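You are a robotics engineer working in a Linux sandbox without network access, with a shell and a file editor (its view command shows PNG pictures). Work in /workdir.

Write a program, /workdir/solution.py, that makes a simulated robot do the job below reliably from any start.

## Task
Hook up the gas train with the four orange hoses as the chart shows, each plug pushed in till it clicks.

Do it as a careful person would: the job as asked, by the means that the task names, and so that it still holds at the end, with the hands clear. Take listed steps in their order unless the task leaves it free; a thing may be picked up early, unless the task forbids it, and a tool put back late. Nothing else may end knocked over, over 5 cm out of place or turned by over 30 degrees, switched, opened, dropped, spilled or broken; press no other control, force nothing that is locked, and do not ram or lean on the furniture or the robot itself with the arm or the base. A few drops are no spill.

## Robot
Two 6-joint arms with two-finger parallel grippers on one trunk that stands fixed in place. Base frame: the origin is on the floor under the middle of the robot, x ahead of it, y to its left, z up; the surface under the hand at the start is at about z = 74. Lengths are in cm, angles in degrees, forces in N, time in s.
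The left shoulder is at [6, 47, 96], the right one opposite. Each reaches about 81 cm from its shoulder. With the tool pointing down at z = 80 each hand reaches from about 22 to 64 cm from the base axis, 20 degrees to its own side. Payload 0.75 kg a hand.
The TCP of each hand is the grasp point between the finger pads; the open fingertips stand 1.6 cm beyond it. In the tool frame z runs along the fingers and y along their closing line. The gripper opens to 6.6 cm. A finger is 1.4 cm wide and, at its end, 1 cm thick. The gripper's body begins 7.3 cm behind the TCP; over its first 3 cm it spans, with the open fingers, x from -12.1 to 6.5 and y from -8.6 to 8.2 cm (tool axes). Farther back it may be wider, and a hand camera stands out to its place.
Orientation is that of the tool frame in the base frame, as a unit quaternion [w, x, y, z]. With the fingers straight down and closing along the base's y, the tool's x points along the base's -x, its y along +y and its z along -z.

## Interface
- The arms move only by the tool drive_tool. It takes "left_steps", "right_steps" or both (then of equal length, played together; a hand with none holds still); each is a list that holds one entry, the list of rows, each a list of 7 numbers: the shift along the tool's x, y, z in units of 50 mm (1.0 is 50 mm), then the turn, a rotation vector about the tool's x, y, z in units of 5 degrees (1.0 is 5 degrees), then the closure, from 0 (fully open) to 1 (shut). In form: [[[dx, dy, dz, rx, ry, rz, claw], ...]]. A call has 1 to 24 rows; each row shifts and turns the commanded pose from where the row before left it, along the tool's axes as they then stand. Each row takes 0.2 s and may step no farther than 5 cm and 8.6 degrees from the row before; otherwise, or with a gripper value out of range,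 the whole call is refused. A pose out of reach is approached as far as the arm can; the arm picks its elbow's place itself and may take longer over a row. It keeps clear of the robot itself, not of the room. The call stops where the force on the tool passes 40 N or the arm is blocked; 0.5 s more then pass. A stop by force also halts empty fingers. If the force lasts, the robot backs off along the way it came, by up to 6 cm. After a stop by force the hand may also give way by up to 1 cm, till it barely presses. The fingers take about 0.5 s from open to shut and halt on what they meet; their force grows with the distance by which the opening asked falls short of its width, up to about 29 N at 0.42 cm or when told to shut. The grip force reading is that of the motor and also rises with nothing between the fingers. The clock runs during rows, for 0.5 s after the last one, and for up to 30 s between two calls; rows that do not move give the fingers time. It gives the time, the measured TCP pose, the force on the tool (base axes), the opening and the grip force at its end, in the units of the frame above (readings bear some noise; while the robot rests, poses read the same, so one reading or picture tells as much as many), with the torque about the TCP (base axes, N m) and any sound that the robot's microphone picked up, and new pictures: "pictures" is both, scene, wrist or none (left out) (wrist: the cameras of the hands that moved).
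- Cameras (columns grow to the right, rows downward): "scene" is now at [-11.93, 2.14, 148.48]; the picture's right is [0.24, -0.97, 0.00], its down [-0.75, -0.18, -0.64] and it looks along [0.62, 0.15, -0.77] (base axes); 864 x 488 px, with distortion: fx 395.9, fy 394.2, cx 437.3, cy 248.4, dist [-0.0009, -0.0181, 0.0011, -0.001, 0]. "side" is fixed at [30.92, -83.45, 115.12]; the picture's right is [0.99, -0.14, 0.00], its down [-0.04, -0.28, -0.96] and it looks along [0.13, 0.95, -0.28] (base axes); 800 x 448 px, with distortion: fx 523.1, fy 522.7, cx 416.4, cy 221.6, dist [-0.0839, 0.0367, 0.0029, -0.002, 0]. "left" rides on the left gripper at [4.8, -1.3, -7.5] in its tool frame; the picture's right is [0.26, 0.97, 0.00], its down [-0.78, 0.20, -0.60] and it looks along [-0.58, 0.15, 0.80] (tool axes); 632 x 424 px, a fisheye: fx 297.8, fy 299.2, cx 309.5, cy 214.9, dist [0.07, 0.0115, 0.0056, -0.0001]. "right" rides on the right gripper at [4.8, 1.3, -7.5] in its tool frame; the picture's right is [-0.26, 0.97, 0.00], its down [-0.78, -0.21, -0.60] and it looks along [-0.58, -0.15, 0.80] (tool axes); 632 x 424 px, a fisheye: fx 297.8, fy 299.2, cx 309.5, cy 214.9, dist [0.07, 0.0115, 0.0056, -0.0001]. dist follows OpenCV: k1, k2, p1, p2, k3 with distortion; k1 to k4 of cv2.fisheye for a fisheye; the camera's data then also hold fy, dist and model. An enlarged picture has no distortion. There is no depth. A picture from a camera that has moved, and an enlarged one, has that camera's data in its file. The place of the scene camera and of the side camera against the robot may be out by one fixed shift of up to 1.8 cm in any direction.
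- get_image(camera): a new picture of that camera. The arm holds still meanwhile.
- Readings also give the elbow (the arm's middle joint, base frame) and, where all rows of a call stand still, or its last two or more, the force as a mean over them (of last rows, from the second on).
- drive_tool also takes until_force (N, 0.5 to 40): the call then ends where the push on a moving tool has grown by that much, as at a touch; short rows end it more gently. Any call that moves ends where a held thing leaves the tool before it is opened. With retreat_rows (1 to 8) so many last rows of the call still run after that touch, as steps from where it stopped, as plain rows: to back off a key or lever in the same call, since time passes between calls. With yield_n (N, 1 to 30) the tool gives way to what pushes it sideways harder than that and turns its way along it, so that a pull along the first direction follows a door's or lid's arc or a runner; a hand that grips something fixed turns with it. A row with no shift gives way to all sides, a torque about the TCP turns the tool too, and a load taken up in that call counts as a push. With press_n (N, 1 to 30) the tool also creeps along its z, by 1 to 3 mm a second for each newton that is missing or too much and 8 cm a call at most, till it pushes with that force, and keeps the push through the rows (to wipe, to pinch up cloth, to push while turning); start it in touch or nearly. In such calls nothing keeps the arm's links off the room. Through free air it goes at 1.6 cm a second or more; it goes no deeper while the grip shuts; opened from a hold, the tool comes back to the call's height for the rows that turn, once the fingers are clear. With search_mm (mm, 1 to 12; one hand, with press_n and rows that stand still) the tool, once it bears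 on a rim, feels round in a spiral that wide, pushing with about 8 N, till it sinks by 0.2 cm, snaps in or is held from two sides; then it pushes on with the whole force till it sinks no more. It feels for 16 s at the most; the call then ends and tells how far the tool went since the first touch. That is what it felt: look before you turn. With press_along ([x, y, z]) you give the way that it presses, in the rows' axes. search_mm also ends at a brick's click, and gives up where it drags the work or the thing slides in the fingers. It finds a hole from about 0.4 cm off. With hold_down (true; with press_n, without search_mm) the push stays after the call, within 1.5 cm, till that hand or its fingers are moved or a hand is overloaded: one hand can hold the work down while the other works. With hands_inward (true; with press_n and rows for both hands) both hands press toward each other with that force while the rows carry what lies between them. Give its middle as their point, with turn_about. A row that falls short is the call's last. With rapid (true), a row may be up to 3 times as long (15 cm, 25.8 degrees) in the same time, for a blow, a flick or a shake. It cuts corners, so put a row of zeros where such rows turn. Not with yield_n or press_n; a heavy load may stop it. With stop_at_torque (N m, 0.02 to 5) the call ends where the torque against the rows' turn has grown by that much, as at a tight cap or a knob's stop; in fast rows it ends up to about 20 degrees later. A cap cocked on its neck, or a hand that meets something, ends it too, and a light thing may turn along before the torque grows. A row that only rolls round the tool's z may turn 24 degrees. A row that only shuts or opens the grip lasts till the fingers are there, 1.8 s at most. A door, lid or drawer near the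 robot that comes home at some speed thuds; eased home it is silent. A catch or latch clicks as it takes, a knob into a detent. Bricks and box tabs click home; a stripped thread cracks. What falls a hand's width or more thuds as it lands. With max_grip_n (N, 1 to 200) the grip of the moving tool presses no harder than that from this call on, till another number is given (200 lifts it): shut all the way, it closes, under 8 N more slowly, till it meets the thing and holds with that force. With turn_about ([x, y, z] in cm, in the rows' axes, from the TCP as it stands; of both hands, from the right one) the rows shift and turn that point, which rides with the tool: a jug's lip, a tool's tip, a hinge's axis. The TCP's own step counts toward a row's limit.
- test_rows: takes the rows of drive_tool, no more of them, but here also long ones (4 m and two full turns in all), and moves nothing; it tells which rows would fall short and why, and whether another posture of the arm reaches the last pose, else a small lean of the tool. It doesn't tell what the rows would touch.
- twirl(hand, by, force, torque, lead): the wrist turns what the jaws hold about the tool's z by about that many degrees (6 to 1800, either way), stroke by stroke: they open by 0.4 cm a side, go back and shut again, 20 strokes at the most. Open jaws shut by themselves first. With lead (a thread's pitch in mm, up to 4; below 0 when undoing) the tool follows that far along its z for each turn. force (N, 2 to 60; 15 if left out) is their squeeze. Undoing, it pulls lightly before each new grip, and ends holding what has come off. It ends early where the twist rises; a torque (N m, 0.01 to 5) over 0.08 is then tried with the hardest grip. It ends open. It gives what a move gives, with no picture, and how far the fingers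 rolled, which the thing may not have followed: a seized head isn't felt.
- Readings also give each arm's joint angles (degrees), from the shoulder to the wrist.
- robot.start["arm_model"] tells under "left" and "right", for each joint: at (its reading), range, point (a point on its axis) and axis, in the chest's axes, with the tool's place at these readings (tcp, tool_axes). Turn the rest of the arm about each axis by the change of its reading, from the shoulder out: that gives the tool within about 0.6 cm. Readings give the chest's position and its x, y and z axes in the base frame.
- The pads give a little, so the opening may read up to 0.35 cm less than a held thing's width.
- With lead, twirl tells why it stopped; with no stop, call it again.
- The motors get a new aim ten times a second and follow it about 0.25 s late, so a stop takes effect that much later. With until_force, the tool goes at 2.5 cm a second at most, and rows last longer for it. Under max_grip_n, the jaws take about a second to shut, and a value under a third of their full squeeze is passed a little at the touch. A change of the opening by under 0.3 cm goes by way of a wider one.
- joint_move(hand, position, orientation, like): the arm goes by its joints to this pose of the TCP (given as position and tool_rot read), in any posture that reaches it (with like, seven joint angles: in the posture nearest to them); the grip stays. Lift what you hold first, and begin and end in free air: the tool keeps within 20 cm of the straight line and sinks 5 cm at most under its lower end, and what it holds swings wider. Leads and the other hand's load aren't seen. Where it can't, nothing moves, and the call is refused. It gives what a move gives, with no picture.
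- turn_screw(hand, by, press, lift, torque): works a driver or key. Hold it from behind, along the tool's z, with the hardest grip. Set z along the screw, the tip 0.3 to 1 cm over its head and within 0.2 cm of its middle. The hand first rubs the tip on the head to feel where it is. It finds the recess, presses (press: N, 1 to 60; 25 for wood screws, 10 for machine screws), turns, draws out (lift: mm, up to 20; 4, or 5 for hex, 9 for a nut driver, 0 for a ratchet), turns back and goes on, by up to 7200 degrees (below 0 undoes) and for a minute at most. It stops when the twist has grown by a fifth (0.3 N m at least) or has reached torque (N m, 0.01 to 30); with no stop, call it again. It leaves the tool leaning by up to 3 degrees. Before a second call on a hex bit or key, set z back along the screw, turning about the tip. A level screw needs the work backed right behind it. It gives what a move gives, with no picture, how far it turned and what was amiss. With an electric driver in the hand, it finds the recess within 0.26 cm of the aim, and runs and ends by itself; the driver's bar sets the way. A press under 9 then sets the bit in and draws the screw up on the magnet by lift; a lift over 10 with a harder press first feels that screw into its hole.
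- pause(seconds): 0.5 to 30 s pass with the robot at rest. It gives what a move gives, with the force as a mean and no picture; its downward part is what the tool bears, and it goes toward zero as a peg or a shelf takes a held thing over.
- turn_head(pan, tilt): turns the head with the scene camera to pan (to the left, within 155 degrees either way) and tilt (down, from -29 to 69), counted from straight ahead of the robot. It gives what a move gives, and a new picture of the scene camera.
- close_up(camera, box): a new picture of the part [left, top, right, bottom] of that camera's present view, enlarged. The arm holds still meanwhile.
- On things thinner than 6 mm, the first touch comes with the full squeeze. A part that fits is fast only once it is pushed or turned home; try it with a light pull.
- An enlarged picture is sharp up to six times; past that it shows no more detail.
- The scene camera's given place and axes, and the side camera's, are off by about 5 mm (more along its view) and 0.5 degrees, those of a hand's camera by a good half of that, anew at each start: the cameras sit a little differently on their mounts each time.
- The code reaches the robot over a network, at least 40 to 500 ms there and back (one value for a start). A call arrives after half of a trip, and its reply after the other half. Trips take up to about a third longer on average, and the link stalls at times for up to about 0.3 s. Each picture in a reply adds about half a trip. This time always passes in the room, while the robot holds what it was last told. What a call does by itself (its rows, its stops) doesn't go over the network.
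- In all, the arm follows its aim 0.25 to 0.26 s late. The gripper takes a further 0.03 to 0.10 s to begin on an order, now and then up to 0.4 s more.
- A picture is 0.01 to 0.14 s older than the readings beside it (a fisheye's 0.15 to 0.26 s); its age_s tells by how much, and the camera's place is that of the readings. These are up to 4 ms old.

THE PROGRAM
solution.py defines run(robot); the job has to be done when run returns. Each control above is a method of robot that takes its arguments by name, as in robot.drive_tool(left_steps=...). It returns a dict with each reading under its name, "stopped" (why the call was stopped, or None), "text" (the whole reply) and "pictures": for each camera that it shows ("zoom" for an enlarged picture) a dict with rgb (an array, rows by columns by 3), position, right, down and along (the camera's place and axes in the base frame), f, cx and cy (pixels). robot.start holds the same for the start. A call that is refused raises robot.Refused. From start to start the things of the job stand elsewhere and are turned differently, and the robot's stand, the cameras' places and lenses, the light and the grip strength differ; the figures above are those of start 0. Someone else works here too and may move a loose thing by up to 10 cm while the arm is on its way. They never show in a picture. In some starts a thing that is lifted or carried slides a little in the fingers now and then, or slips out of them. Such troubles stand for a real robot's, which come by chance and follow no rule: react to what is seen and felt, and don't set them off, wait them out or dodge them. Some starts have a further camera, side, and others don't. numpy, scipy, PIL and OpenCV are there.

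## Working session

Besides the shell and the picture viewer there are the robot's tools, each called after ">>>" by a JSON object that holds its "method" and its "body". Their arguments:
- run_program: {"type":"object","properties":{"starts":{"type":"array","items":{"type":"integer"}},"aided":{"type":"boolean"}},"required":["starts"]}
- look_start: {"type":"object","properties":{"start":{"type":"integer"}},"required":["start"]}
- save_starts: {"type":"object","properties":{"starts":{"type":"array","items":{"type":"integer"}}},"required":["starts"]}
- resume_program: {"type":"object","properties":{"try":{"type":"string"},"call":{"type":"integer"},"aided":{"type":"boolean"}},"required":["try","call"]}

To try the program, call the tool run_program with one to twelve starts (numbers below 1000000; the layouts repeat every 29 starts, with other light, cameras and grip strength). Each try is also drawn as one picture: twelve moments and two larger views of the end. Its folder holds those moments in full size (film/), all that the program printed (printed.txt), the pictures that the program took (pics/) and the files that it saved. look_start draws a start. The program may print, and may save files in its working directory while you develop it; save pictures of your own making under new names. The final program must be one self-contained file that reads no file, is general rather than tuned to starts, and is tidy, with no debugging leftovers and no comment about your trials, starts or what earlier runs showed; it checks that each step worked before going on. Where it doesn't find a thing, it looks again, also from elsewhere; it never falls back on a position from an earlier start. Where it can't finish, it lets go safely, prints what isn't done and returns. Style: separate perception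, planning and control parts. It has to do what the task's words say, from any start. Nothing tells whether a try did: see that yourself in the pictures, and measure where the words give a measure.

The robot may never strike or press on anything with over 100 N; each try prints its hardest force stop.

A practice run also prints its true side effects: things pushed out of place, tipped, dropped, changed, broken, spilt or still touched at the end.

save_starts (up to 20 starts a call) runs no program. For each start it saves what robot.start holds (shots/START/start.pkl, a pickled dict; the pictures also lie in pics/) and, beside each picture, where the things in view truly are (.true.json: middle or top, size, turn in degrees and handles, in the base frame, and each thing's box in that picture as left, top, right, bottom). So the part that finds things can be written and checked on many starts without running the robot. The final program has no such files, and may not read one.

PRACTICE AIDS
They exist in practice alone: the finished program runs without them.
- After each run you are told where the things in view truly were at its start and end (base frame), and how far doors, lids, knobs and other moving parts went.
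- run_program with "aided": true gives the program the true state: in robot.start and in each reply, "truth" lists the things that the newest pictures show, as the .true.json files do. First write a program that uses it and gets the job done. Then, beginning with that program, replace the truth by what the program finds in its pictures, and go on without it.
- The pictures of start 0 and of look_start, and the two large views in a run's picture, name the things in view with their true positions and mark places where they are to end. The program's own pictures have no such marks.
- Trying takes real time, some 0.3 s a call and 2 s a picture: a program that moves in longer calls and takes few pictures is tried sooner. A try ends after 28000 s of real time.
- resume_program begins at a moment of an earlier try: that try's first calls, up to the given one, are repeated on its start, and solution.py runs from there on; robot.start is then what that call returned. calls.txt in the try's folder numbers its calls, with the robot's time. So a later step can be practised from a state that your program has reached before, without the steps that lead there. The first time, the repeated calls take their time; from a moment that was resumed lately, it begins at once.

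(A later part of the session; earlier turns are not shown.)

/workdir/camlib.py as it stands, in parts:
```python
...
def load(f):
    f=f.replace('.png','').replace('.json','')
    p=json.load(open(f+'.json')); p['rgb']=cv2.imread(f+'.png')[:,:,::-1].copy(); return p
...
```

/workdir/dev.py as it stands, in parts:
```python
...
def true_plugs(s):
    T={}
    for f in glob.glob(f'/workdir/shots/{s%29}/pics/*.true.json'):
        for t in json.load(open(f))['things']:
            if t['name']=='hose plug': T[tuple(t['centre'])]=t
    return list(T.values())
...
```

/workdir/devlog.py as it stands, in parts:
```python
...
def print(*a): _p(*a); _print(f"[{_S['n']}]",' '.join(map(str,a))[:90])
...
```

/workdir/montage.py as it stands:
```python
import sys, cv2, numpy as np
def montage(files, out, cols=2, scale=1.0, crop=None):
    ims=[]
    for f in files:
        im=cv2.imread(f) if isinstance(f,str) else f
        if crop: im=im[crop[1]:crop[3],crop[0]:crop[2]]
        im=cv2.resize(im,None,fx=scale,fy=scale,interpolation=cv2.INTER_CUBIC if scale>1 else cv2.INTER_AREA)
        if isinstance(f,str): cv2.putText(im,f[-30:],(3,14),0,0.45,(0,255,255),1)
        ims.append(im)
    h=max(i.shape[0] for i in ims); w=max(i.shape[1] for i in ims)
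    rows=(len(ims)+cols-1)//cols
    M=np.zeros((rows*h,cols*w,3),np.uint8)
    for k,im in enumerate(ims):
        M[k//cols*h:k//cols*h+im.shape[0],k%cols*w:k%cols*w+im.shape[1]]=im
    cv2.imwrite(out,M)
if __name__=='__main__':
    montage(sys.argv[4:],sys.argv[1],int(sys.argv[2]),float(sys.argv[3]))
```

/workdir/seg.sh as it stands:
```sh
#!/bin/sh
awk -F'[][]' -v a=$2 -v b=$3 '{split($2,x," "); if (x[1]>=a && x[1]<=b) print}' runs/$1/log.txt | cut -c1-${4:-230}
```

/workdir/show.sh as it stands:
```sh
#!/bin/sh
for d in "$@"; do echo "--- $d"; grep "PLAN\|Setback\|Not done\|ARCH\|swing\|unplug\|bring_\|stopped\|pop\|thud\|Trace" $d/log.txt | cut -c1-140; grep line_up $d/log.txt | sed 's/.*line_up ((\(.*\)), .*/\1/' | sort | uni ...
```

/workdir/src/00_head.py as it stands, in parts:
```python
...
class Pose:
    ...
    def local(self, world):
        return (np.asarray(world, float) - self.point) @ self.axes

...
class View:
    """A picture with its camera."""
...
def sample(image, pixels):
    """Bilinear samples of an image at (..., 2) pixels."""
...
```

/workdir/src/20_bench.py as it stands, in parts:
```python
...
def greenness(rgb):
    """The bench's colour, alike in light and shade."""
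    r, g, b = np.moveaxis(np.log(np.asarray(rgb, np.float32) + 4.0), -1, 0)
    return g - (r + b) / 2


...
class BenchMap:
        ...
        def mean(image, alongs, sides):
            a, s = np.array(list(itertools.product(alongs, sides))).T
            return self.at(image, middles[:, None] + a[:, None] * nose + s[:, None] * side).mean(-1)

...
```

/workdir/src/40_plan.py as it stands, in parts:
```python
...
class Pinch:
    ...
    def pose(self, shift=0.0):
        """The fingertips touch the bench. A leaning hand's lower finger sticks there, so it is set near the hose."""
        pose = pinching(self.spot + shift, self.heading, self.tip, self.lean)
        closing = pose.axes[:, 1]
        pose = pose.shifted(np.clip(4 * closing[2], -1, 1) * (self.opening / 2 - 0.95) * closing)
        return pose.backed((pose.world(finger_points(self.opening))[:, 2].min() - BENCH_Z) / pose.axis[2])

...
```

```bash
cd /workdir && cat src/30_fit.py dev.py
```

```text
# ----------------------------------------------------------------------------
# Perception: fitting the outline of a plug or a port to a close picture
# ----------------------------------------------------------------------------
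DARK, PLAIN, FAINT = 0.3, -0.12, -0.05


def ring(radius, level, angles):
    level = np.broadcast_to(level, np.shape(angles))
    return np.stack([radius * np.cos(angles), radius * np.sin(angles), level], -1)


def flanks(eye, radius, low, high):
    """The two sides of a cylinder that show against the background, for eyes in its frame."""
    angles = np.arctan2(eye[:, 1:2], eye[:, :1]) + half_turn(eye, radius) * [-1, 1]
    return np.stack([ring(radius, low, angles), ring(radius, high, angles)], 2)


def half_turn(eye, radius):
    return np.arccos(np.clip(radius / np.hypot(eye[:, :1], eye[:, 1:2]), 0, 1))


def rim(eye, radius, level, near, pieces=4):
    """The near or the far arc of a circle, as chords."""
    facing, half = np.arctan2(eye[:, 1:2], eye[:, :1]), half_turn(eye, radius)
    middle, half = (facing, half) if near else (facing + np.pi, np.pi - half)
    grow = 1 + (np.pi / pieces) ** 2 / 12
    points = ring(radius * grow, level, middle + half * np.linspace(-1, 1, pieces + 1))
    return np.stack([points[:, :-1], points[:, 1:]], 2)


def end_rim(eye, radius, level, outward, pieces=4):
    """The arc of a cylinder's end that shows against the background."""
    hidden = (eye[:, 2] - level) * outward < 0
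    return np.where(hidden[:, None, None, None], rim(eye, radius, level, True, pieces),
                    rim(eye, radius, level, False, pieces))


def shared(total, shown):
    return total * shown / (shown.sum(1, keepdims=True) + 1e-6)


def plug_outline(eye):
    """A plug's edges in its own frame, as groups of (ends, weight, a level inside, rounding,
    the step in brightness of a clear edge: above 0 if it is dark inside, below 0 if either way)."""
    angles = np.arange(7) * np.pi / 3
    facing = eye @ ring(1.0, 0.0, angles[:6] + np.pi / 6).T > HEX_R * np.sqrt(0.75)
    long = np.stack([ring(HEX_R, level, angles[:6]) for level in (0.15 - HEX_END, HEX_END - 0.15)], 1)
    fronts, backs = (np.stack([ring(HEX_END_R, level, angles[:6]), ring(HEX_END_R, level, angles[1:])], 1)
                     for level in (HEX_END, -HEX_END))
    before = np.roll(facing, 1, axis=1)
    ridges = 1.0 * (facing & before)
    front_rim, back_rim = 1.0 * (facing != (eye[:, 2:] > HEX_END)), 1.0 * (facing != (eye[:, 2:] < -HEX_END))
    return [(long[None], 1.0 * (facing != before), 0.0, 0.0, DARK),
            (long[None], shared(0.6, ridges), 0.0, 0.0, FAINT),
            (fronts[None], shared(1.4, front_rim), 0.0, 0.0, DARK),
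            (backs[None], shared(1.1, back_rim), 0.0, 0.0, DARK),
            (flanks(eye, NOSE_R, HEX_END + 0.25, NOSE_END - 0.2), 0.8, 0.0, 0.0, PLAIN),
            (end_rim(eye, NOSE_END_R, NOSE_END, 1, 3), 0.15, 0.0, 0.0, PLAIN),
            (flanks(eye, FERRULE_R, FERRULE_END + 0.05, -HEX_END - 0.25), 0.25, 0.0, 0.0, PLAIN)]


def port_outline(eye):
    """The same for a port, whose frame has z upward from the middle of its top."""
    return [(flanks(eye, PORT_R, 0.2 - PORT_H, -0.15), 1.5, -1.0, 0.0, PLAIN),
            (rim(eye, PORT_R - PORT_ROUND, -PORT_ROUND, False, 6), 0.3, -1.0, PORT_ROUND, PLAIN),
            (rim(eye, PORT_R - PORT_ROUND, PORT_ROUND - PORT_H, True, 6), 0.3, -1.0, PORT_ROUND, PLAIN),
            (rim(eye, PORT_R - 0.3 * PORT_ROUND, -0.3 * PORT_ROUND, True, 6), 0.15, 0.0, 0.0, -DARK),
            (rim(eye, HOLE_R, 0.0, True), 0.3, 0.0, 0.0, DARK),
            (rim(eye, HOLE_R, 0.0, False), 0.3, 0.0, 0.0, DARK)]


class OutlineFitter:
    """Moves a model about till its outline lies on the picture's edges."""

    def __init__(self, view, channels=(1 / 3, 1 / 3, 1 / 3)):
        """channels: the mix of red, green and blue in which a dark inside is darker."""
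        self.view, self.channels = view, np.array(channels, np.float32)
        self.log = np.log(view.rgb.astype(np.float32) + 20.0)
        self.smooth = blurred(view.rgb, 2.0)
        self.levels = {}
        self.random = np.random.default_rng(0)

    def level(self, reach):
        """The picture, blurred to suit samples that lie so many pixels off an edge."""
        if reach not in self.levels:
            self.levels[reach] = blurred(self.log, 0.5 * reach)
        return self.levels[reach]

    def pixels(self, points, axes, local):
        """Where places given in each candidate's own frame lie in the picture."""
        local = np.broadcast_to(local, (len(points), *np.shape(local)[1:]))
        world = local.reshape(len(points), -1, 3) @ np.swapaxes(axes, 1, 2) + points[:, None]
        return self.view.project(world).reshape(*local.shape[:-1], 2)

    def cover(self, mask, points, axes, local):
        """The mask's mean over these places of each candidate."""
        return sample(mask, self.pixels(points, axes, np.asarray(local, float)[None])).mean(1)

    def edges(self, outline, points, axes, count):
        """Spots along each candidate's edges, with outward normals, weights and kinds."""
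        groups = outline(np.einsum("nij,ni->nj", axes, self.view.pose.point - points))
        shapes = [(len(points), group[0].shape[1]) for group in groups]
        ends = np.concatenate([np.broadcast_to(g[0], (*s, 2, 3)) for g, s in zip(groups, shapes)], 1)
        weight, inner, rounding, kind = (
            np.concatenate([np.broadcast_to(g[k], s) for g, s in zip(groups, shapes)], 1) for k in (1, 2, 3, 4))
        a, b = np.moveaxis(self.pixels(points, axes, ends), 2, 0)
        normal = unit(b - a)[..., ::-1] * [-1, 1]
        inner = self.pixels(points, axes, inner[..., None] * UP)
        normal *= np.sign(np.sum(((a + b) / 2 - inner) * normal, -1, keepdims=True))
        outward = normal * (rounding * self.view.scale_at(points)[:, None])[..., None]
        spots = (a + outward)[:, :, None] + ((np.arange(count) + 0.5) / count)[:, None] * (b - a)[:, :, None]
        return spots, normal[:, :, None], weight, kind

    def change(self, spots, normal, kind, reach):
        """How much the picture changes across each edge, from 0 to 1."""
        image = self.level(reach)
        inside = np.all((spots > 1) & (spots < self.view.size - 2), -1, keepdims=True)
        step = ((sample(image, spots + reach * normal) - sample(image, spots - reach * normal)) * inside).mean(-2)
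        return np.where(kind > 0, step @ self.channels, -np.sqrt((step ** 2).mean(-1))) / kind

    def contrast(self, outline, points, axes, reach, count=4):
        spots, normal, weight, kind = self.edges(outline, points, axes, count)
        change = self.change(spots, normal, kind, reach)
        return (weight * change / (np.abs(change) + 1)).sum(1) / weight.sum(1)

    def search(self, merit, guess, spread, widths, rounds=6, crowd=160):
        """Cross-entropy search about the guess. spread: three shifts and three turns in its axes;
        widths: how far off the outline the picture is sampled, stage by stage, in cm."""
        mean, covariance = np.zeros(6), np.eye(6)
        ranks = np.log(crowd / 4 + 0.5) - np.log(np.arange(1, crowd // 4 + 1))
        ranks /= ranks.sum()
        for width in widths:
            reach = max(1.5, round(width * self.view.scale_at(guess.point), 1))
            for _ in range(rounds):
                tries = self.random.multivariate_normal(mean, covariance, crowd)
                scores = merit(*candidates(guess, tries * spread), reach) - 0.002 * (tries ** 2).sum(1)
                best = tries[np.argsort(-scores)[:len(ranks)]]
                covariance = 0.3 * covariance + 0.7 * ((best - mean).T * ranks) @ (best - mean)
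                mean = ranks @ best
        points, axes = candidates(guess, mean[None] * spread)
        return Pose(points[0], axes[0], float(merit(points, axes, reach)[0]))

    def nearest_edges(self, outline, fit, reach):
        """For short pieces of the outline: where the picture has an edge beside them, and how sure."""
        spots, normal, weight, kind = (a[0] for a in self.edges(outline, fit.point[None], fit.axes[None], 24))
        spots, normal = spots.reshape(-1, 4, 6, 2), normal[:, None]
        shifts = np.arange(-reach, reach + 0.01, 0.25)
        change = self.change(spots + shifts[:, None, None, None, None] * normal, normal, kind[:, None], 1.0)
        peak = change.max(0)
        pull = np.clip(change - 0.8 * peak, 0, None) * (np.abs(shifts[:, None, None] - shifts[change.argmax(0)]) < 1.6)
        shift = (pull * shifts[:, None, None]).sum(0) / (pull.sum(0) + 1e-9)
        sure = np.clip(peak, 0, None) / (np.abs(peak) + 0.7) * (np.abs(shift) < reach - 0.6)
        return spots.mean(2) + shift[..., None] * normal[:, :, 0], normal[:, :, 0], sure * weight[:, None]

    def polish(self, outline, fit, spread):
        """Least squares on the edges beside the outline, to a fraction of a pixel."""
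        step = np.zeros(6)
        for reach in (5.0, 3.0, 2.5):
            found, normal, sure = self.nearest_edges(outline, Pose(*(a[0] for a in candidates(fit, step[None] * spread))), reach)
            for _ in range(4):
                steps = step + np.vstack([np.zeros(6), 1e-3 * np.eye(6)])
                spots = self.edges(outline, *candidates(fit, steps * spread), 4)[0]
                misses = np.sum((spots - found) * normal, -1).reshape(7, -1)
                slopes = (misses[1:] - misses[0]) / 1e-3
                weights = 4 * sure.ravel() / (1 + (misses[0] / (0.25 * reach)) ** 2)
                step -= np.linalg.solve((slopes * weights) @ slopes.T + np.eye(6), (slopes * weights) @ misses[0] + step)
        points, axes = candidates(fit, step[None] * spread)
        return Pose(points[0], axes[0], float(self.contrast(outline, points, axes, 2.0, 12)[0]))


def candidates(guess, steps):
    """Points and axes of the guess when shifted, tilted and rolled by each of these steps."""
    tilts = Rotation.from_rotvec(np.radians(steps[:, 3:] * [1, 1, 0]))
    rolls = Rotation.from_rotvec(np.radians(steps[:, 3:] * [0, 0, 1]))
    return guess.point + steps[:, :3] @ guess.axes.T, guess.axes @ (tilts * rolls).as_matrix()


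def on_axis(*levels):
    return np.outer(levels, UP)


def inside(radius, *levels):
    return np.concatenate([ring(radius, level, np.arange(6) * np.pi / 3) for level in levels])


def distinct_best(points, scores, count, apart):
    """The best few candidates that lie so far from one another."""
    scores, chosen = scores.copy(), []
    while len(chosen) < count and scores.max() > -np.inf:
        chosen.append(scores.argmax())
        scores[np.linalg.norm(points - points[chosen[-1]], axis=1) < apart] = -np.inf
    return chosen


class PlugFinder(OutlineFitter):
    """A plug is a grey hexagon at the end of an orange hose."""

    def __init__(self, view):
        super().__init__(view)
        self.orange = orangeness(self.smooth).astype(np.float32)
        top, low = self.smooth.max(-1), self.smooth.min(-1)
        darker = 0.65 - top / np.percentile(top, 90)
        self.grey = np.clip((0.45 - (top - low) / (top + 20)) / 0.15, 0, 1) * np.clip(darker / 0.2, 0, 1)
        self.grey = self.grey.astype(np.float32)

    def colours(self, points, axes):
        hose = self.cover(self.orange, points, axes, inside(0.15, FERRULE_END - 0.35, FERRULE_END - 0.8))
        ferrule = self.cover(self.orange, points, axes, on_axis(-1.4, -1.65))
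        body = self.cover(self.grey, points, axes, inside(0.55, -0.95, 0.0, 0.95))
        return (0.3 + 0.7 * hose) * (1 - 0.7 * ferrule) * body

    def merit(self, points, axes, reach):
        return self.contrast(plug_outline, points, axes, reach) + 0.25 * self.colours(points, axes)

    def refine(self, guess, doubt=1.0):
        """The plug near a guess that is good to about doubt times 2 mm and 5 degrees."""
        ray = guess.point - self.view.pose.point
        facing = frame_along(guess.axis, ray)
        roll = heading_of(facing.T @ guess.axes[:, 0])
        spread = np.array([0.35 * doubt, 0.15 * doubt, 0.15 * doubt, 4 * doubt, 5 * doubt, 12.0])
        start = Pose(guess.point, facing @ turn(UP, (roll + 30) % 60 - 30))
        widths = [width for width in (0.2, 0.1, 0.05) if width <= 0.16 * doubt + 0.02]
        return self.polish(plug_outline, self.search(self.merit, start, spread, widths), spread)

    def locate(self, guess):
        """A plug that should be just there, but may have rolled or slid."""
        fits = [self.refine(Pose(guess.point, guess.axes @ turn(UP, roll)), doubt) for roll, doubt in ((0, 1.0), (30, 2.0))]
        if max(fit.score for fit in fits) < 0.45:
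            fits.append(self.find(guess, 2.0))
        return max((fit for fit in fits if fit and fit.score > 0.3), key=lambda fit: fit.score, default=None)

    def find(self, guess, radius):
        """The plug within the radius of the guess, or None."""
        depth = self.view.pose.local(guess.point)[2]
        every = max(1, int(0.16 * self.view.scale_at(guess.point)))
        anchors = np.argwhere(self.orange[::every, ::every] > 0.7)[:, ::-1] * every
        ray = guess.point - self.view.pose.point
        found = []
        for farther, lean in itertools.product(np.linspace(-0.7, 0.7, 5) * min(radius, 0.4 * depth), range(-50, 51, 10)):
            frame = frame_along(turn(ray, lean) @ guess.axis, ray)
            points = self.view.at_depth(anchors, depth + farther) + (0.3 - FERRULE_END) * frame[:, 2]
            points = points[np.linalg.norm(points - guess.point, axis=1) < radius]
            if len(points):
                axes = np.repeat(frame[None], len(points), 0)
                best = np.argsort(-self.colours(points, axes))[:60]
                found.append((points[best], axes[best]))
        if not found:
            return None
        points, axes = (np.concatenate(parts) for parts in zip(*found))
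        reach = max(1.5, round(0.2 * self.view.scale_at(guess.point), 1))
        scores = self.merit(points, axes, reach) + 0.25 * self.colours(points, axes)
        best = self.best_of([Pose(points[k], axes[k]) for k in distinct_best(points, scores, 3, 1.0)], (0, 20, -20), 2.5)
        best = max(best, self.best_of([best] * 3, (0, 20, -20), 2.0), key=lambda fit: fit.score)
        return best if best.score > 0.3 and np.linalg.norm(best.point - guess.point) < 1.3 * radius else None

    def best_of(self, guesses, rolls, doubt):
        fits = [self.refine(Pose(guess.point, guess.axes @ turn(UP, roll)), doubt) for guess, roll in zip(guesses, rolls)]
        for fit in fits:
            fit.score *= self.colours(fit.point[None], fit.axes[None])[0] ** 0.3
        return max(fits, key=lambda fit: fit.score)


class PortFinder(OutlineFitter):
    """A port is a coloured upright cylinder with a hole that lacks its colour, even where the top glares."""

    TINTS = {"red": (1.0, -0.35, -0.35), "blue": (-0.35, -0.35, 1.0), "white": (1 / 3, 1 / 3, 1 / 3)}

    def __init__(self, view, colour):
        super().__init__(view, self.TINTS[colour])
        self.mask = colour_masks(self.smooth)[colour].astype(np.float32)
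        self.tint = np.maximum(self.smooth @ self.channels, 0)

    def colours(self, points, axes):
        top = sample(self.tint, self.pixels(points, axes, inside(0.62, 0.0)[None]))
        hole = 1 - self.cover(self.tint, points, axes, inside(0.15, 0.0)) / (np.sort(top, 1)[:, 1:4].mean(1) + 1)
        return self.cover(self.mask, points, axes, inside(0.7, -0.4, -1.1, -1.8)) * np.clip(hole / 0.4, 0, 1)

    def merit(self, points, axes, reach):
        return self.contrast(port_outline, points, axes, reach) + 0.25 * self.colours(points, axes)

    def refine(self, guess, doubt=1.0):
        """The port near a guess that is good to about doubt times 2 mm."""
        start = Pose(guess.point, frame_along(guess.axis, guess.point - self.view.pose.point))
        spread = np.array([0.25 * doubt, 0.12 * doubt, 0.12 * doubt, 1.5 * doubt, 1.5 * doubt, 0.0])
        widths = [width for width in (0.16, 0.08, 0.04) if width <= 0.1 * doubt]
        fit = self.polish(port_outline, self.search(self.merit, start, spread, widths), spread)
        fit.score *= self.cover(self.mask, fit.point[None], fit.axes[None], inside(0.65, -0.7, -1.5))[0]
        return fit

    def locate(self, guess, radius):
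        """The port at the guess, or within the radius of it if that is above 0."""
        fit = None if radius else self.refine(guess)
        return fit if fit and fit.score > 0.5 else self.find(guess, radius or 1.0)

    def find(self, guess, radius):
        """The port within the radius of the guess and about as high, or None."""
        ray = guess.point - self.view.pose.point
        fine, coarse = (np.arange(-radius, radius + 0.01, step) for step in (0.15, 0.4))
        shifts = np.array(list(itertools.product(fine, fine, coarse))) @ frame_along(ray, UP).T
        points = guess.point + shifts[(np.abs(shifts[:, 2]) < 1.4) & (np.linalg.norm(shifts, axis=1) < 1.2 * radius)]
        axes = np.repeat(guess.axes[None], len(points), 0)
        best = np.argsort(-self.colours(points, axes))[:1500]
        points, axes = points[best], axes[best]
        scores = self.merit(points, axes, round(0.15 * self.view.scale_at(guess.point), 1))
        fits = [self.refine(Pose(points[k], guess.axes), 2.0) for k in distinct_best(points, scores, 4, 0.7)]
        best = max(fits, key=lambda fit: fit.score - 0.02 * shortfall(8.0, angle_between(fit.axis, UP)))
        return best if best.score > 0.35 else None


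class Average:
    """The mean of several sightings of one thing. It starts afresh when the thing has clearly moved."""

    def __init__(self, guess, trust):
        self.pose, self.count, self.trust = guess, 0, trust

    def add(self, pose):
        """The guess counts as so many sightings of the axis as it is trusted, and as none of the place."""
        if np.linalg.norm(pose.point - self.pose.point) > 0.35:
            self.count = 0
        if angle_between(pose.axis, self.pose.axis) > 12.0:
            self.trust = 0
        self.count, self.trust = min(self.count + 1, 4), min(self.trust + 1, 6)
        axis = self.pose.axis + (pose.axis - self.pose.axis) / self.trust
        self.pose = Pose(self.pose.point + (pose.point - self.pose.point) / self.count, frame_along(axis, pose.axes[:, 0]))


import glob, json, pickle, sys, time
for _f in sorted(glob.glob('/workdir/src/*.py')): exec(compile(open(_f).read(),_f,'exec'))
np.set_printoptions(precision=2,suppress=True,linewidth=200)
from montage import montage
def load(f):
    f=f.replace('.png','').replace('.json','')
    p=json.load(open(f+'.json')); p['rgb']=cv2.imread(f+'.png')[:,:,::-1].copy(); return p
def true_plugs(s):
    T={}
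    for f in glob.glob(f'/workdir/shots/{s%29}/pics/*.true.json'):
        for t in json.load(open(f))['things']:
            if t['name']=='hose plug': T[tuple(t['centre'])]=t
    return list(T.values())
def draw(view,fits,scale=1.0,gamma=0.7):
    im=(255*(view.rgb[:,:,::-1]/255.)**gamma).astype(np.uint8); im=cv2.resize(im,None,fx=scale,fy=scale,interpolation=cv2.INTER_CUBIC)
    for outline,f in fits:
        if f is None: continue
        eye=(f.axes.T@(view.pose.point-f.point))[None]
        for ends,w,_,rnd,dark in outline(eye):
            P=view.project(ends[0]@f.axes.T+f.point); w=np.broadcast_to(w,(1,len(P)))[0]
            for (a,b),k in zip(P,w):
                if k>0: cv2.line(im,tuple(np.round(((a+.5)*scale-.5)*16).astype(int)),tuple(np.round(((b+.5)*scale-.5)*16).astype(int)),(0,255,0) if dark>0 else (255,0,255),1,cv2.LINE_AA,4)
    return im
def records(d):
    """recorded fits of a try, each with its view"""
    R=pickle.load(open(d+'/rec.pkl','rb')); Z=[(f,json.load(open(f))) for f in sorted(glob.glob(d+'/pics/*_zoom.json'))]
    for r in R:
        m=[f for f,j in Z if np.allclose(j['position'],r['cam'],atol=.006) and np.allclose([j['cx'],j['cy']],r['centre'],atol=.06)]
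        r['file']=m[0] if m else None
    return R
```

```bash
cd /workdir && ./show.sh runs/032_start1[3456]; ls runs/032_start14 runs/032_start14/film; cat start0/pics/000_scene.true.json 2>/dev/null | head -c 1500; ls shots/14/pics
```

```text
--- runs/032_start13
[  3     5s] PLAN (4, 5) left heading -15 arch -132.0 pinch [ 33.89 -16.12  74.37] long 23.5 hd 88 tip 0 lean 0 open 2.8 cpu 3.0
[ 69   150s] ARCH -174
[103   222s] PLAN (1, 3) left heading -5 arch -130.0 pinch [34.07 -5.68 74.37] long 23.5 hd 111 tip 0 lean 0 open 2.8 cpu 1.7
[172   372s] ARCH -108
[172   372s] == unplug [1, -108]
[183   406s] Setback: a hose had to be taken off again
[184   408s]     l [51.08 17.3  95.94] F[ 0  0 -5] w1.39 q[ 52  31  84 -66  68 105] ['heard: pop']
[194   439s] PLAN (1, 3) left heading -5 arch -130.0 pinch [28.67 -9.58 74.37] long 21.5 hd 59 tip 0 lean 0 open 2.8 cpu 2.7
[253   571s] ARCH -123
[291   655s] PLAN (0, 2) left heading 5 arch -120.0 pinch [39.95 -3.93 74.37] long 22.5 hd 83 tip 0 lean -8 open 2.8 cpu 2.6
[348   773s] ARCH -162
[382   846s] PLAN (6, 7) right heading 0 arch 125.0 pinch [42.74 20.14 74.37] long 21.5 hd -77 tip 0 lean 8 open 2.8 cpu 2.4
[441   972s] ARCH 150
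      9 0.22, 0.0;      3 0.44, 0.0;
--- runs/032_start14
[  3     5s] PLAN (0, 2) right heading 20 arch 132.0 pinch [36.11  6.92 74.37] long 23.5 hd -85 tip 0 lean 0 open 1.9 cpu 3.4
[ 62   126s] ARCH 165
[ 96   198s] PLAN (1, 3) left heading -10 arch -132.0 pinch [ 36.45 -29.49  74.37] long 23.5 hd 100 tip 0 lean 0 open 2.8 cpu 4.5
[110   224s]     r [ 36.28 -29.85  75.59] F[0 2 2] w0.5 q[ 30  26 120   0  35 -70] ['stopped in row 1 (right hand): the force on the tool pa
[110   224s] Setback: stopped in row 1 (right hand): the force on the tool passed its limit at 40 N (the readings are from after the stop); 
[116   234s] PLAN (1, 3) left heading -10 arch -132.0 pinch [ 31.02 -10.87  74.37] long 23.5 hd -84 tip 0 lean 0 open 2.8 cpu 3.5
[179   366s] ARCH -150
[179   366s] == unplug [1, -150]
[190   400s] Setback: a hose had to be taken off again
[192   403s]     l [51.13  6.92 92.02] F[ 4 -2 -2] w1.36 q[ 50  30  92 -76  26  91] ['stopped in row 4 (left hand): the force on the tool pa
[192   403s] Setback: stopped in row 4 (left hand): the force on the tool passed its limit at 40 N (the readings are from after the stop); t
[194   406s]     l [50.52  7.13 92.24] F[-1  2  0] w1.37 q[ 50  29  92 -70  27  86] ['stopped in row 7 (left hand): the force on the tool pa
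[194   406s] Setback: stopped in row 7 (left hand): the force on the tool passed its limit at 40 N (the readings are from after the stop); t
[200   416s] ARCH -159
[232   486s] PLAN (4, 5) right heading 5 arch 130.0 pinch [41.66 17.13 74.37] long 23.5 hd -104 tip 0 lean 8 open 2.8 cpu 2.8
[288   603s] ARCH 105
[288   603s] == swing_forward [5, 105]
[306   644s] ARCH 147
[349   730s] PLAN (6, 7) right heading 50 arch 132.0 pinch [43.41  8.56 74.37] long 25.5 hd -85 tip 15 lean 13 open 2.8 cpu 2.8
[412   862s] ARCH 168
      8 0.22, 0.0;      4 0.44, 0.0;
--- runs/032_start15
[  3     5s] PLAN (1, 3) right heading 20 arch 132.0 pinch [34.28 14.32 74.37] long 23.5 hd -106 tip 0 lean 0 open 2.8 cpu 2.0
[ 58   116s] ARCH 105
[ 58   116s] == swing_forward [3, 105]
[ 76   156s] ARCH 123
[ 76   156s] == unplug [3, 123]
[ 85   181s] Setback: a hose had to be taken off again
[ 86   182s]     l [51.15  4.51 94.51] F[ 3 -4 -7] w1.39 q[ 55  35  80 -70  43  87] ['heard: pop']
[ 93   208s]     l [ 28.06  42.81 103.88] F[ 4 -1  2] w2.69 q[ 10 -26 119   1  86   9] ['heard: thud, thud, thud']
[ 96   209s] PLAN (4, 5) left heading -15 arch -132.0 pinch [ 37.62 -16.41  74.37] long 23.5 hd 109 tip 0 lean 0 open 2.8 cpu 2.4
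[155   326s] ARCH -114
[187   394s] PLAN (6, 7) right heading 0 arch 125.0 pinch [41.08  3.8  74.37] long 23.5 hd 81 tip 0 lean -8 open 2.8 cpu 2.2
[247   520s] ARCH 96
[247   520s] == swing_forward [7, 96]
[272   578s] ARCH 135
[312   657s] PLAN (0, 2) right heading 35 arch 132.0 pinch [45.34  8.48 74.37] long 17.5 hd 88 tip 0 lean -20 open 2.8 cpu 1.5
[328   684s] Setback: the fingers did not close on one hose
[334   694s] PLAN (0, 2) right heading 35 arch 132.0 pinch [47.34 19.96 74.37] long 21.5 hd -78 tip 0 lean 13 open 1.9 cpu 3.7
[342   712s] Setback: the hand met something
[348   722s] PLAN (0, 2) right heading 35 arch 132.0 pinch [47.37 19.91 74.37] long 21.5 hd -79 tip 0 lean 8 open 1.9 cpu 2.6
[356   740s] Setback: the hand met something
[362   750s] PLAN (1, 3) left heading 0 arch -125.0 pinch [46.64  0.99 74.37] long 25.5 hd 97 tip 15 lean -26 open 1.9 cpu 4.8
[424   877s] ARCH -132
[468   965s] Setback: no hose lies within reach
[478   987s] Setback: no hose lies within reach
[488  1009s] Setback: no hose lies within reach
[498  1031s] Setback: no hose lies within reach
[508  1052s] Setback: no hose lies within reach
[518  1074s] Setback: no hose lies within reach
[528  1096s] Setback: no hose lies within reach
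[538  1118s] Setback: no hose lies within reach
[548  1140s] Setback: no hose lies within reach
[558  1161s] Setback: no hose lies within reach
[568  1183s] Setback: no hose lies within reach
[578  1204s] Setback: no hose lies within reach
[588  1226s] Setback: no hose lies within reach
[588  1226s] Not done: the blue port of the gas in is not joined to the white port of the trap.
      7 0.22, 0.0;
--- runs/032_start16
[  3     5s] PLAN (1, 3) right heading 20 arch 132.0 pinch [31.04  9.35 74.37] long 23.5 hd -80 tip 0 lean 0 open 2.8 cpu 3.9
[ 62   138s] ARCH 147
[ 95   207s] PLAN (4, 5) right heading 15 arch 132.0 pinch [33.16 22.41 74.37] long 23.5 hd -68 tip 0 lean 8 open 2.8 cpu 4.7
[153   327s] ARCH 138
[153   327s] == unplug [5, 138]
[164   358s] Setback: a hose had to be taken off again
[165   359s]     r [45.55 -4.24 97.31] F[-1 -1 -1] w1.37 q[ 61  27  88 -72  46  96] ['heard: pop']
[171   380s]     r [ 29.7  -10.32  83.18] F[ 0 -1 -3] w2.67 q[ 61  36  84  -8  75 -26] ['heard: thud, thud']
[175   388s] PLAN (4, 5) right heading 15 arch 132.0 pinch [35.89 -0.93 74.37] long 25.5 hd 83 tip 0 lean -13 open 2.8 cpu 3.2
[231   511s] ARCH 135
[266   588s] PLAN (0, 2) left heading 0 arch -125.0 pinch [ 20.99 -16.81  74.37] long 25.5 hd 93 tip 0 lean 26 open 2.8 cpu 2.5
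[283   616s] Setback: the fingers did not close on one hose
[289   626s] PLAN (6, 7) right heading 5 arch 130.0 pinch [20.7   6.26 74.37] long 25.5 hd -97 tip 15 lean -26 open 2.8 cpu 2.8
[347   749s] ARCH 117
[390   845s] Setback: no hose lies within reach
[400   868s] Setback: no hose lies within reach
[410   891s] Setback: no hose lies within reach
[420   913s] Setback: no hose lies within reach
[430   935s] Setback: no hose lies within reach
[440   957s] Setback: no hose lies within reach
[450   979s] Setback: no hose lies within reach
[460  1002s] Setback: no hose lies within reach
[470  1024s] Setback: no hose lies within reach
[480  1046s] Setback: no hose lies within reach
[490  1068s] Setback: no hose lies within reach
[500  1091s] Setback: no hose lies within reach
[510  1113s] Setback: no hose lies within reach
[520  1136s] Setback: no hose lies within reach
[530  1158s] Setback: no hose lies within reach
[530  1158s] Not done: the blue port of the gas in is not joined to the white port of the trap.
      7 0.22, 0.0;
runs/032_start14:
calls.txt
film
film.png
log.txt
pics
printed.txt
rec.pkl
solution.py

runs/032_start14/film:
00_0s.png
01_43s.png
02_99s.png
03_145s.png
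04_198s.png
05_281s.png
06_416s.png
07_570s.png
08_644s.png
09_730s.png
10_862s.png
11_928s.png
000_left.json
000_left.png
000_left.true.json
000_right.json
000_right.png
000_right.true.json
000_scene.json
000_scene.png
000_scene.true.json
000_side.json
000_side.png
000_side.true.json
```

```bash
cd /workdir && python3 - <<'E'
import json,glob
for s in (14,15):
    T={}
    for f in glob.glob(f'shots/{s}/pics/*.true.json'):
        for t in json.load(open(f))['things']:
            T[(t['name'],tuple(t.get('centre',t.get('top',()))))]=t
    for k,t in T.items(): print(s,{a:b for a,b in t.items() if a!='box'})
E
```

```text
14 {'name': 'orange hose', 'centre': [43.5, -4.2, 74.4], 'corners': [[43.1, 9.3, 74.7], [44.0, -17.7, 74.7], [44.0, -17.7, 74.7], [43.1, 9.3, 74.7]], 'top_z': 74.7}
14 {'name': 'hose plug', 'centre': [43.0, 11.3, 74.7], 'size': [1.7, 1.5, 4.4], 'yaw': -178.0, 'tilt': 90, 'foot_top_z': [74.0, 75.5]}
14 {'name': 'hose plug', 'centre': [44.0, -19.7, 74.7], 'size': [1.7, 1.5, 4.4], 'yaw': -178.0, 'tilt': 90, 'foot_top_z': [74.0, 75.5]}
14 {'name': 'orange hose', 'centre': [40.4, 6.3, 74.4], 'corners': [[38.8, -7.1, 74.7], [38.8, -7.1, 74.7], [42.1, 19.7, 74.7], [42.1, 19.7, 74.7]], 'top_z': 74.7}
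14 {'name': 'hose plug', 'centre': [42.3, 21.7, 74.7], 'size': [1.7, 1.5, 4.4], 'yaw': 173.0, 'tilt': 90, 'foot_top_z': [74.0, 75.5]}
14 {'name': 'hose plug', 'centre': [38.6, -9.1, 74.7], 'size': [1.7, 1.5, 4.4], 'yaw': 173.0, 'tilt': 90, 'foot_top_z': [74.0, 75.5]}
14 {'name': 'orange hose', 'centre': [36.7, -3.9, 74.4], 'corners': [[37.5, 9.6, 74.7], [37.3, -17.3, 74.7], [37.3, -17.3, 74.7], [37.5, 9.6, 74.7]], 'top_z': 74.7}
14 {'name': 'hose plug', 'centre': [37.8, 11.6, 74.7], 'size': [1.7, 1.5, 4.4], 'yaw': 172.0, 'tilt': 90, 'foot_top_z': [74.0, 75.5]}
14 {'name': 'hose plug', 'centre': [37.5, -19.3, 74.7], 'size': [1.7, 1.5, 4.4], 'yaw': -174.0, 'tilt': 90, 'foot_top_z': [74.0, 75.5]}
14 {'name': 'orange hose', 'centre': [33.3, -21.1, 74.4], 'corners': [[30.0, -8.0, 74.7], [36.9, -34.1, 74.7], [36.9, -34.1, 74.7], [30.0, -8.0, 74.7]], 'top_z': 74.7}
14 {'name': 'hose plug', 'centre': [29.5, -6.1, 74.7], 'size': [1.7, 1.5, 4.4], 'yaw': -167.0, 'tilt': 90, 'foot_top_z': [74.0, 75.5]}
14 {'name': 'hose plug', 'centre': [37.4, -36.0, 74.7], 'size': [1.7, 1.5, 4.4], 'yaw': -166.0, 'tilt': 90, 'foot_top_z': [74.0, 75.5]}
14 {'name': 'ampoule case', 'centre': [38.5, 37.0, 74.9], 'size': [7.0, 3.0, 1.8], 'yaw': -10.0, 'tilt': 0, 'foot_top_z': [74.0, 75.8]}
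15 {'name': 'orange hose', 'centre': [45.4, 12.8, 74.4], 'corners': [[45.3, 26.3, 74.7], [45.6, -0.7, 74.7], [45.6, -0.7, 74.7], [45.3, 26.3, 74.7]], 'top_z': 74.7}
15 {'name': 'hose plug', 'centre': [45.3, 28.3, 74.7], 'size': [1.7, 1.5, 4.4], 'yaw': -180.0, 'tilt': 90, 'foot_top_z': [74.0, 75.5]}
15 {'name': 'hose plug', 'centre': [45.6, -2.7, 74.7], 'size': [1.7, 1.5, 4.4], 'yaw': -180.0, 'tilt': 90, 'foot_top_z': [74.0, 75.5]}
15 {'name': 'orange hose', 'centre': [40.6, 13.9, 74.4], 'corners': [[41.1, 27.4, 74.7], [40.1, 0.4, 74.7], [40.1, 0.4, 74.7], [41.1, 27.4, 74.7]], 'top_z': 74.7}
15 {'name': 'hose plug', 'centre': [41.2, 29.4, 74.7], 'size': [1.7, 1.5, 4.4], 'yaw': 178.0, 'tilt': 90, 'foot_top_z': [74.0, 75.5]}
15 {'name': 'hose plug', 'centre': [40.0, -1.6, 74.7], 'size': [1.7, 1.5, 4.4], 'yaw': 178.0, 'tilt': 90, 'foot_top_z': [74.0, 75.5]}
15 {'name': 'orange hose', 'centre': [37.8, -6.9, 74.4], 'corners': [[37.9, -20.3, 74.7], [37.9, -20.3, 74.7], [39.0, 6.6, 74.7], [39.0, 6.6, 74.7]], 'top_z': 74.7}
15 {'name': 'hose plug', 'centre': [39.4, 8.6, 74.7], 'size': [1.7, 1.5, 4.4], 'yaw': 171.0, 'tilt': 90, 'foot_top_z': [74.0, 75.5]}
15 {'name': 'hose plug', 'centre': [38.1, -22.2, 74.7], 'size': [1.7, 1.5, 4.4], 'yaw': -174.0, 'tilt': 90, 'foot_top_z': [74.0, 75.5]}
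15 {'name': 'orange hose', 'centre': [33.1, 4.8, 74.4], 'corners': [[31.6, -8.5, 74.7], [31.6, -8.5, 74.7], [35.0, 18.2, 74.7], [35.0, 18.2, 74.7]], 'top_z': 74.7}
15 {'name': 'hose plug', 'centre': [35.3, 20.2, 74.7], 'size': [1.7, 1.5, 4.4], 'yaw': 172.0, 'tilt': 90, 'foot_top_z': [74.0, 75.5]}
15 {'name': 'hose plug', 'centre': [31.3, -10.5, 74.7], 'size': [1.7, 1.5, 4.4], 'yaw': 174.0, 'tilt': 90, 'foot_top_z': [74.0, 75.5]}
```

View /workdir/runs/032_start15/film.png

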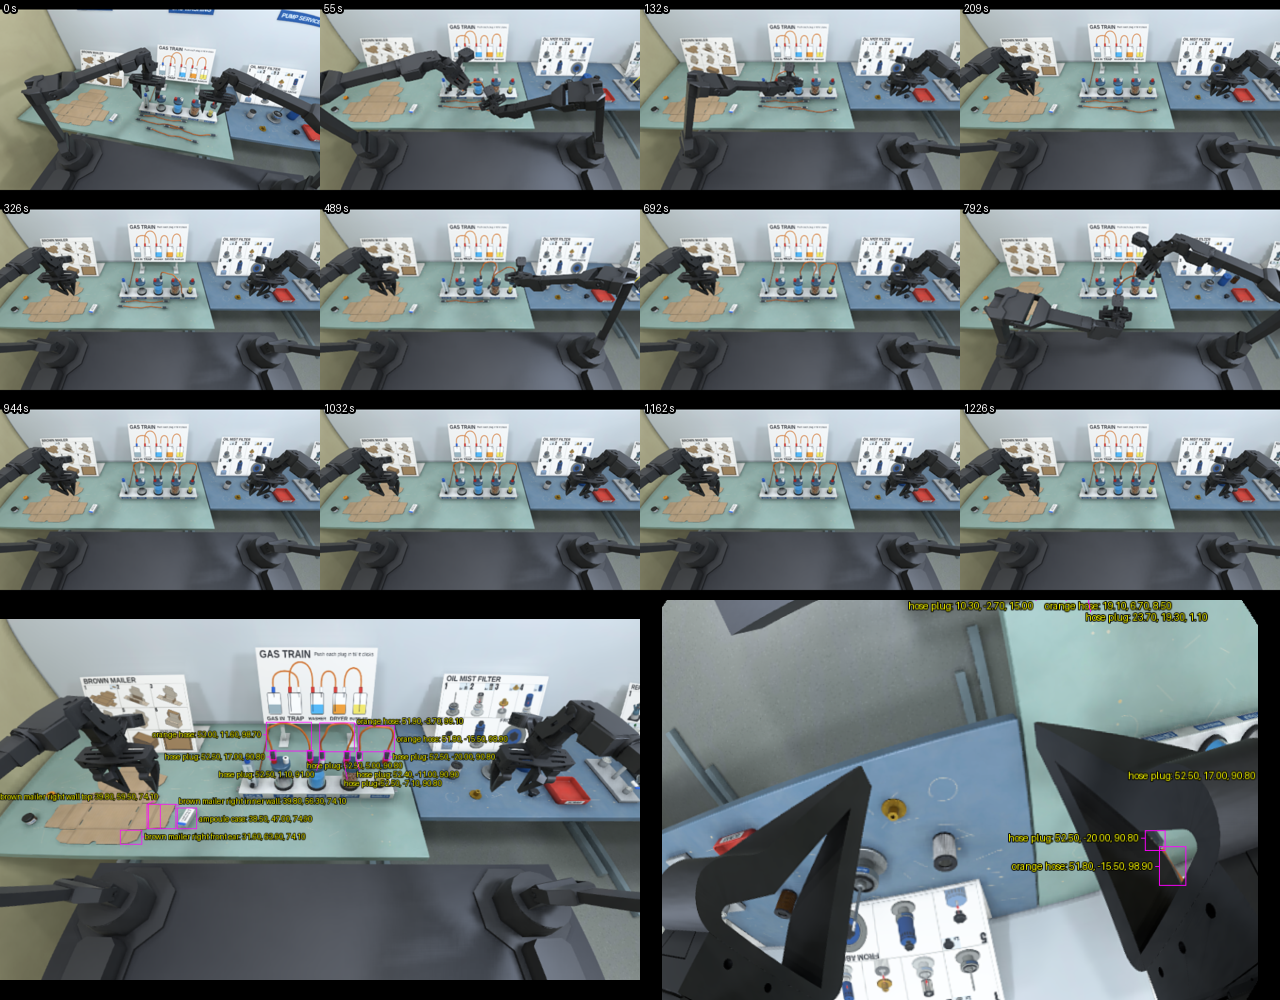

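```bash
cd /workdir && ./seg.sh 032_start15 82 96 200; echo; ./seg.sh 032_start16 162 175 200
```

```text
[ 82   173s]     l [51.    4.36 91.64] F[-5  6  1] w2.7 q[ 55  37  84 -81  40 102] 
[ 83   173s] PlugFinder find [51.86  4.24 91.  ] [ 0.11  0.   -0.99] s0.50 d[ 0.18 -0.04 -0.01] true [52.4, 4.9, 90.8] yaw 3.0 tilt 3
[ 84   177s]     l [51.28  4.53 91.69] F[-6  7  3] w1.47 q[ 55  37  84 -81  40 102] 
[ 85   181s]     l [51.13  4.6  91.97] F[ 11  -9 -18] w1.4 q[ 55  37  81 -73  41  92] 
[ 85   181s] Setback: a hose had to be taken off again
[ 85   181s] == recover [1]
[ 86   182s]     l [51.15  4.51 94.51] F[ 3 -4 -7] w1.39 q[ 55  35  80 -70  43  87] ['heard: pop']
[ 87   188s]     l [35.92  5.24 98.02] F[-2  6 -1] w1.39 q[ 71  25  83 -52  70  65] 
[ 88   193s]     l [37.22  2.08 98.01] F[-8 10 -4] w1.39 q[ 56  44  38  -3  98 -30] 
[ 89   195s]     l [37.26  1.83 98.24] F[-7 10 -2] w1.39 q[ 55  45  34   0 101 -35] 
[ 90   200s]     l [37.4  11.13 77.71] F[-1  1  1] w1.39 q[ 52  46  75  -9  71 -34] 
[ 91   201s]     l [37.44 11.17 77.64] F[-2  2  2] w2.69 q[ 52  46  75  -9  71 -34] 
[ 92   203s]     l [37.19 10.17 82.79] F[ 0  0 -3] w2.69 q[ 53  44  68  -9  81 -34] 
[ 93   208s]     l [ 28.06  42.81 103.88] F[ 4 -1  2] w2.69 q[ 10 -26 119   1  86   9] ['heard: thud, thud, thud']
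[ 94   208s]     l [ 28.01  43.07 103.82] F[0 1 0] w2.69 q[ 10 -25 119   0  87  10] 
[ 96   209s] OPEN [0, 1, 2, 3, 4, 5, 6, 7]
[ 96   209s] == begin_link []
[ 96   209s] find_hoses [([[40.8, -1.7], [42.1, 28.9]], 0.31), ([[40.3, 8.0], [38.8, -22.4]], 0.13), ([[46.3, 27.7], [46.4, -2.9]], 0.23), ([[49.1, 22.9]], 1.0), ([[49.7, 17.8]], 1.0)]
[ 96   209s] PLAN (4, 5) left heading -15 arch -132.0 pinch [ 37.62 -16.41  74.37] long 23.5 hd 109 tip 0 lean 0 open 2.8 cpu 2.4
[ 96   209s] == pinch_hose []

[162   349s] PlugFinder find [45.89 -4.08 91.81] [ 0.13 -0.01 -0.99] s0.44 d[-0.09 -0.06 -0.07] true [47.4, -7.0, 90.8] yaw 127.0 tilt 3
[163   354s]     r [45.45 -4.12 92.47] F[-4 -6  2] w1.36 q[ 61  31  92 -82  44 109] 
[164   358s]     r [45.45 -4.26 92.75] F[ 11  11 -21] w1.37 q[ 61  31  90 -75  44 100] 
[164   358s] Setback: a hose had to be taken off again
[164   358s] == recover [1]
[165   359s]     r [45.55 -4.24 97.31] F[-1 -1 -1] w1.37 q[ 61  27  88 -72  46  96] ['heard: pop']
[166   365s]     r [26.97 -5.24 98.28] F[-1 -8 -1] w1.36 q[ 83  19  94 -54  72  80] 
[167   370s]     r [29.4  -2.55 98.03] F[-4 -9 -2] w1.36 q[ 64  30  61  -4  88 -21] 
[168   373s]     r [29.51 -2.04 98.28] F[-1 -4  0] w1.36 q[ 62  32  59   0  90 -28] 
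[169   378s]     r [ 29.86 -11.06  77.88] F[0 0 2] w1.36 q[ 60  39  89  -8  64 -26] 
[170   379s]     r [ 29.8  -11.35  77.73] F[-3 -3  1] w2.67 q[ 60  39  89  -8  65 -26] 
[171   380s]     r [ 29.7  -10.32  83.18] F[ 0 -1 -3] w2.67 q[ 61  36  84  -8  75 -26] ['heard: thud, thud']
[172   386s]     r [ 28.18 -42.84 103.95] F[4 1 1] w2.67 q[ 10 -25 119   1  86   9] 
[173   386s]     r [ 28.09 -43.08 103.9 ] F[ 2 -1  3] w2.67 q[ 10 -25 119   0  87  10] 
[175   388s] OPEN [0, 2, 4, 5, 6, 7]
[175   388s] == begin_link []
[175   388s] find_hoses [([[35.5, -4.4], [38.0, 26.2]], 0.04), ([[20.8, 10.3], [21.3, -20.3]], 0.7)]
[175   388s] PLAN (4, 5) right heading 15 arch 132.0 pinch [35.89 -0.93 74.37] long 25.5 hd 83 tip 0 lean -13 open 2.8 cpu 3.2
[175   388s] == pinch_hose []
```

```bash
cd /workdir && cat > t_edge.py <<'E'
from dev import *
for s in range(29):
    p=load(f'shots/{s}/pics/000_scene.png'); v=View(p)
    K=np.array([[p['f'],0,p['cx']],[0,p.get('fy',p['f']),p['cy']],[0,0,1]])
    def pr(P): return cv2.projectPoints(v.pose.local(P),np.zeros(3),np.zeros(3),K,np.array(p['dist']))[0][:,0]
    xs=np.arange(15,40,0.25); out=[]
    for y in (-15,0,15):
        P=np.c_[xs,np.full(len(xs),y),np.full(len(xs),74.0)]
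        c=sample(v.rgb,pr(P)).astype(float); g=greenness(c); val=c.mean(1)
        ok=(g>0.05)&(val>90)
        out.append(xs[ok][0] if ok.any() else None)
    ys=np.arange(-60,0,0.5); P=np.c_[np.full(len(ys),33.),ys,np.full(len(ys),74.0)]; c=sample(v.rgb,pr(P)).astype(float); ok=(greenness(c)>0.05)&(c.mean(1)>90)
    T=np.array([t['centre'] for t in true_plugs(s)])
    print(s,'edge',out,'right end',ys[ok][0] if ok.any() else None,'plug x',T[:,0].min(),T[:,0].max(),'y',T[:,1].min(),T[:,1].max(),len(T))
E
python3 t_edge.py; ls runs/032_start16/film; cat runs/032_start16/printed.txt | tail -20
```

```text
0 edge [np.float64(27.5), np.float64(27.75), np.float64(31.25)] right end -39.5 plug x 26.2 45.4 y -23.7 15.9 8
1 edge [np.float64(25.75), np.float64(26.0), np.float64(25.75)] right end -31.5 plug x 27.8 43.1 y -22.3 21.6 8
2 edge [np.float64(23.75), np.float64(24.0), np.float64(23.75)] right end -41.5 plug x 25.8 40.2 y -35.8 12.3 8
3 edge [np.float64(24.25), np.float64(22.5), np.float64(24.5)] right end -32.0 plug x 27.9 45.2 y -12.3 27.0 8
4 edge [np.float64(26.75), np.float64(27.0), np.float64(27.0)] right end -32.5 plug x 32.3 44.8 y -18.3 26.3 8
5 edge [np.float64(22.25), np.float64(22.25), np.float64(25.0)] right end -43.5 plug x 23.7 39.7 y -34.9 15.1 8
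6 edge [np.float64(26.5), np.float64(26.75), np.float64(26.75)] right end -37.5 plug x 27.7 43.7 y -30.2 23.2 8
7 edge [np.float64(25.25), np.float64(25.5), np.float64(25.5)] right end -31.0 plug x 22.4 45.2 y -17.8 23.6 8
8 edge [np.float64(23.5), np.float64(25.5), np.float64(25.5)] right end -38.5 plug x 29.8 45.0 y -22.1 22.2 8
9 edge [np.float64(23.5), np.float64(23.5), np.float64(23.75)] right end -60.0 plug x 26.0 37.7 y -14.6 32.2 8
10 edge [np.float64(24.0), np.float64(22.25), np.float64(22.25)] right end -27.5 plug x 23.1 40.1 y -8.2 33.4 8
11 edge [np.float64(25.5), np.float64(25.75), np.float64(25.75)] right end -33.0 plug x 28.1 45.2 y -16.4 26.1 8
12 edge [np.float64(22.0), np.float64(22.0), np.float64(21.75)] right end -60.0 plug x 18.5 34.6 y -19.8 23.7 8
13 edge [np.float64(25.0), np.float64(25.25), np.float64(25.25)] right end -32.0 plug x 26.7 44.9 y -21.9 28.0 8
14 edge [np.float64(22.25), np.float64(24.25), np.float64(24.25)] right end -42.0 plug x 29.5 44.0 y -36.0 21.7 8
15 edge [np.float64(22.75), np.float64(24.5), np.float64(24.5)] right end -33.0 plug x 31.3 45.6 y -22.2 29.4 8
16 edge [np.float64(24.5), np.float64(23.5), np.float64(22.75)] right end -31.5 plug x 22.7 40.8 y -21.4 27.0 8
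17 edge [np.float64(21.25), np.float64(21.25), np.float64(21.25)] right end -32.0 plug x 24.2 39.7 y -19.0 27.8 8
18 edge [np.float64(25.5), np.float64(25.5), np.float64(25.5)] right end -32.0 plug x 28.4 45.0 y -27.1 26.5 8
19 edge [np.float64(23.75), np.float64(23.5), np.float64(25.0)] right end -38.5 plug x 23.3 39.0 y -30.8 22.5 8
20 edge [np.float64(23.5), np.float64(23.5), np.float64(23.5)] right end -32.5 plug x 24.9 41.9 y -25.1 28.3 8
21 edge [np.float64(23.25), np.float64(23.25), np.float64(23.0)] right end -38.0 plug x 25.6 39.8 y -24.9 19.5 8
22 edge [np.float64(23.0), np.float64(25.5), np.float64(25.25)] right end -32.0 plug x 32.0 45.3 y -22.6 28.4 8
23 edge [np.float64(25.75), np.float64(25.75), np.float64(25.75)] right end -22.0 plug x 27.7 46.0 y -5.4 36.2 8
24 edge [np.float64(26.5), np.float64(26.5), np.float64(26.25)] right end -42.0 plug x 28.3 44.0 y -35.4 16.6 8
25 edge [np.float64(24.5), np.float64(24.5), np.float64(24.5)] right end -29.5 plug x 25.5 39.6 y -11.2 33.9 8
26 edge [np.float64(23.0), np.float64(25.5), np.float64(25.5)] right end -33.5 plug x 29.5 46.2 y -26.2 25.8 8
27 edge [np.float64(23.75), np.float64(23.5), np.float64(23.75)] right end -20.5 plug x 29.0 46.4 y -15.7 37.3 8
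28 edge [np.float64(22.75), np.float64(25.25), np.float64(25.25)] right end -33.0 plug x 28.9 44.8 y -19.8 27.9 8
00_0s.png
01_56s.png
02_128s.png
03_199s.png
04_309s.png
05_455s.png
06_626s.png
07_749s.png
08_869s.png
09_958s.png
10_1070s.png
11_1158s.png
[164] Setback: a hose had to be taken off again
[283] Setback: the fingers did not close on one hose
[390] Setback: no hose lies within reach
[400] Setback: no hose lies within reach
[410] Setback: no hose lies within reach
[420] Setback: no hose lies within reach
[430] Setback: no hose lies within reach
[440] Setback: no hose lies within reach
[450] Setback: no hose lies within reach
[460] Setback: no hose lies within reach
[470] Setback: no hose lies within reach
[480] Setback: no hose lies within reach
[490] Setback: no hose lies within reach
[500] Setback: no hose lies within reach
[510] Setback: no hose lies within reach
[520] Setback: no hose lies within reach
[530] Setback: no hose lies within reach
[530] Not done: the blue port of the gas in is not joined to the white port of the trap.
```

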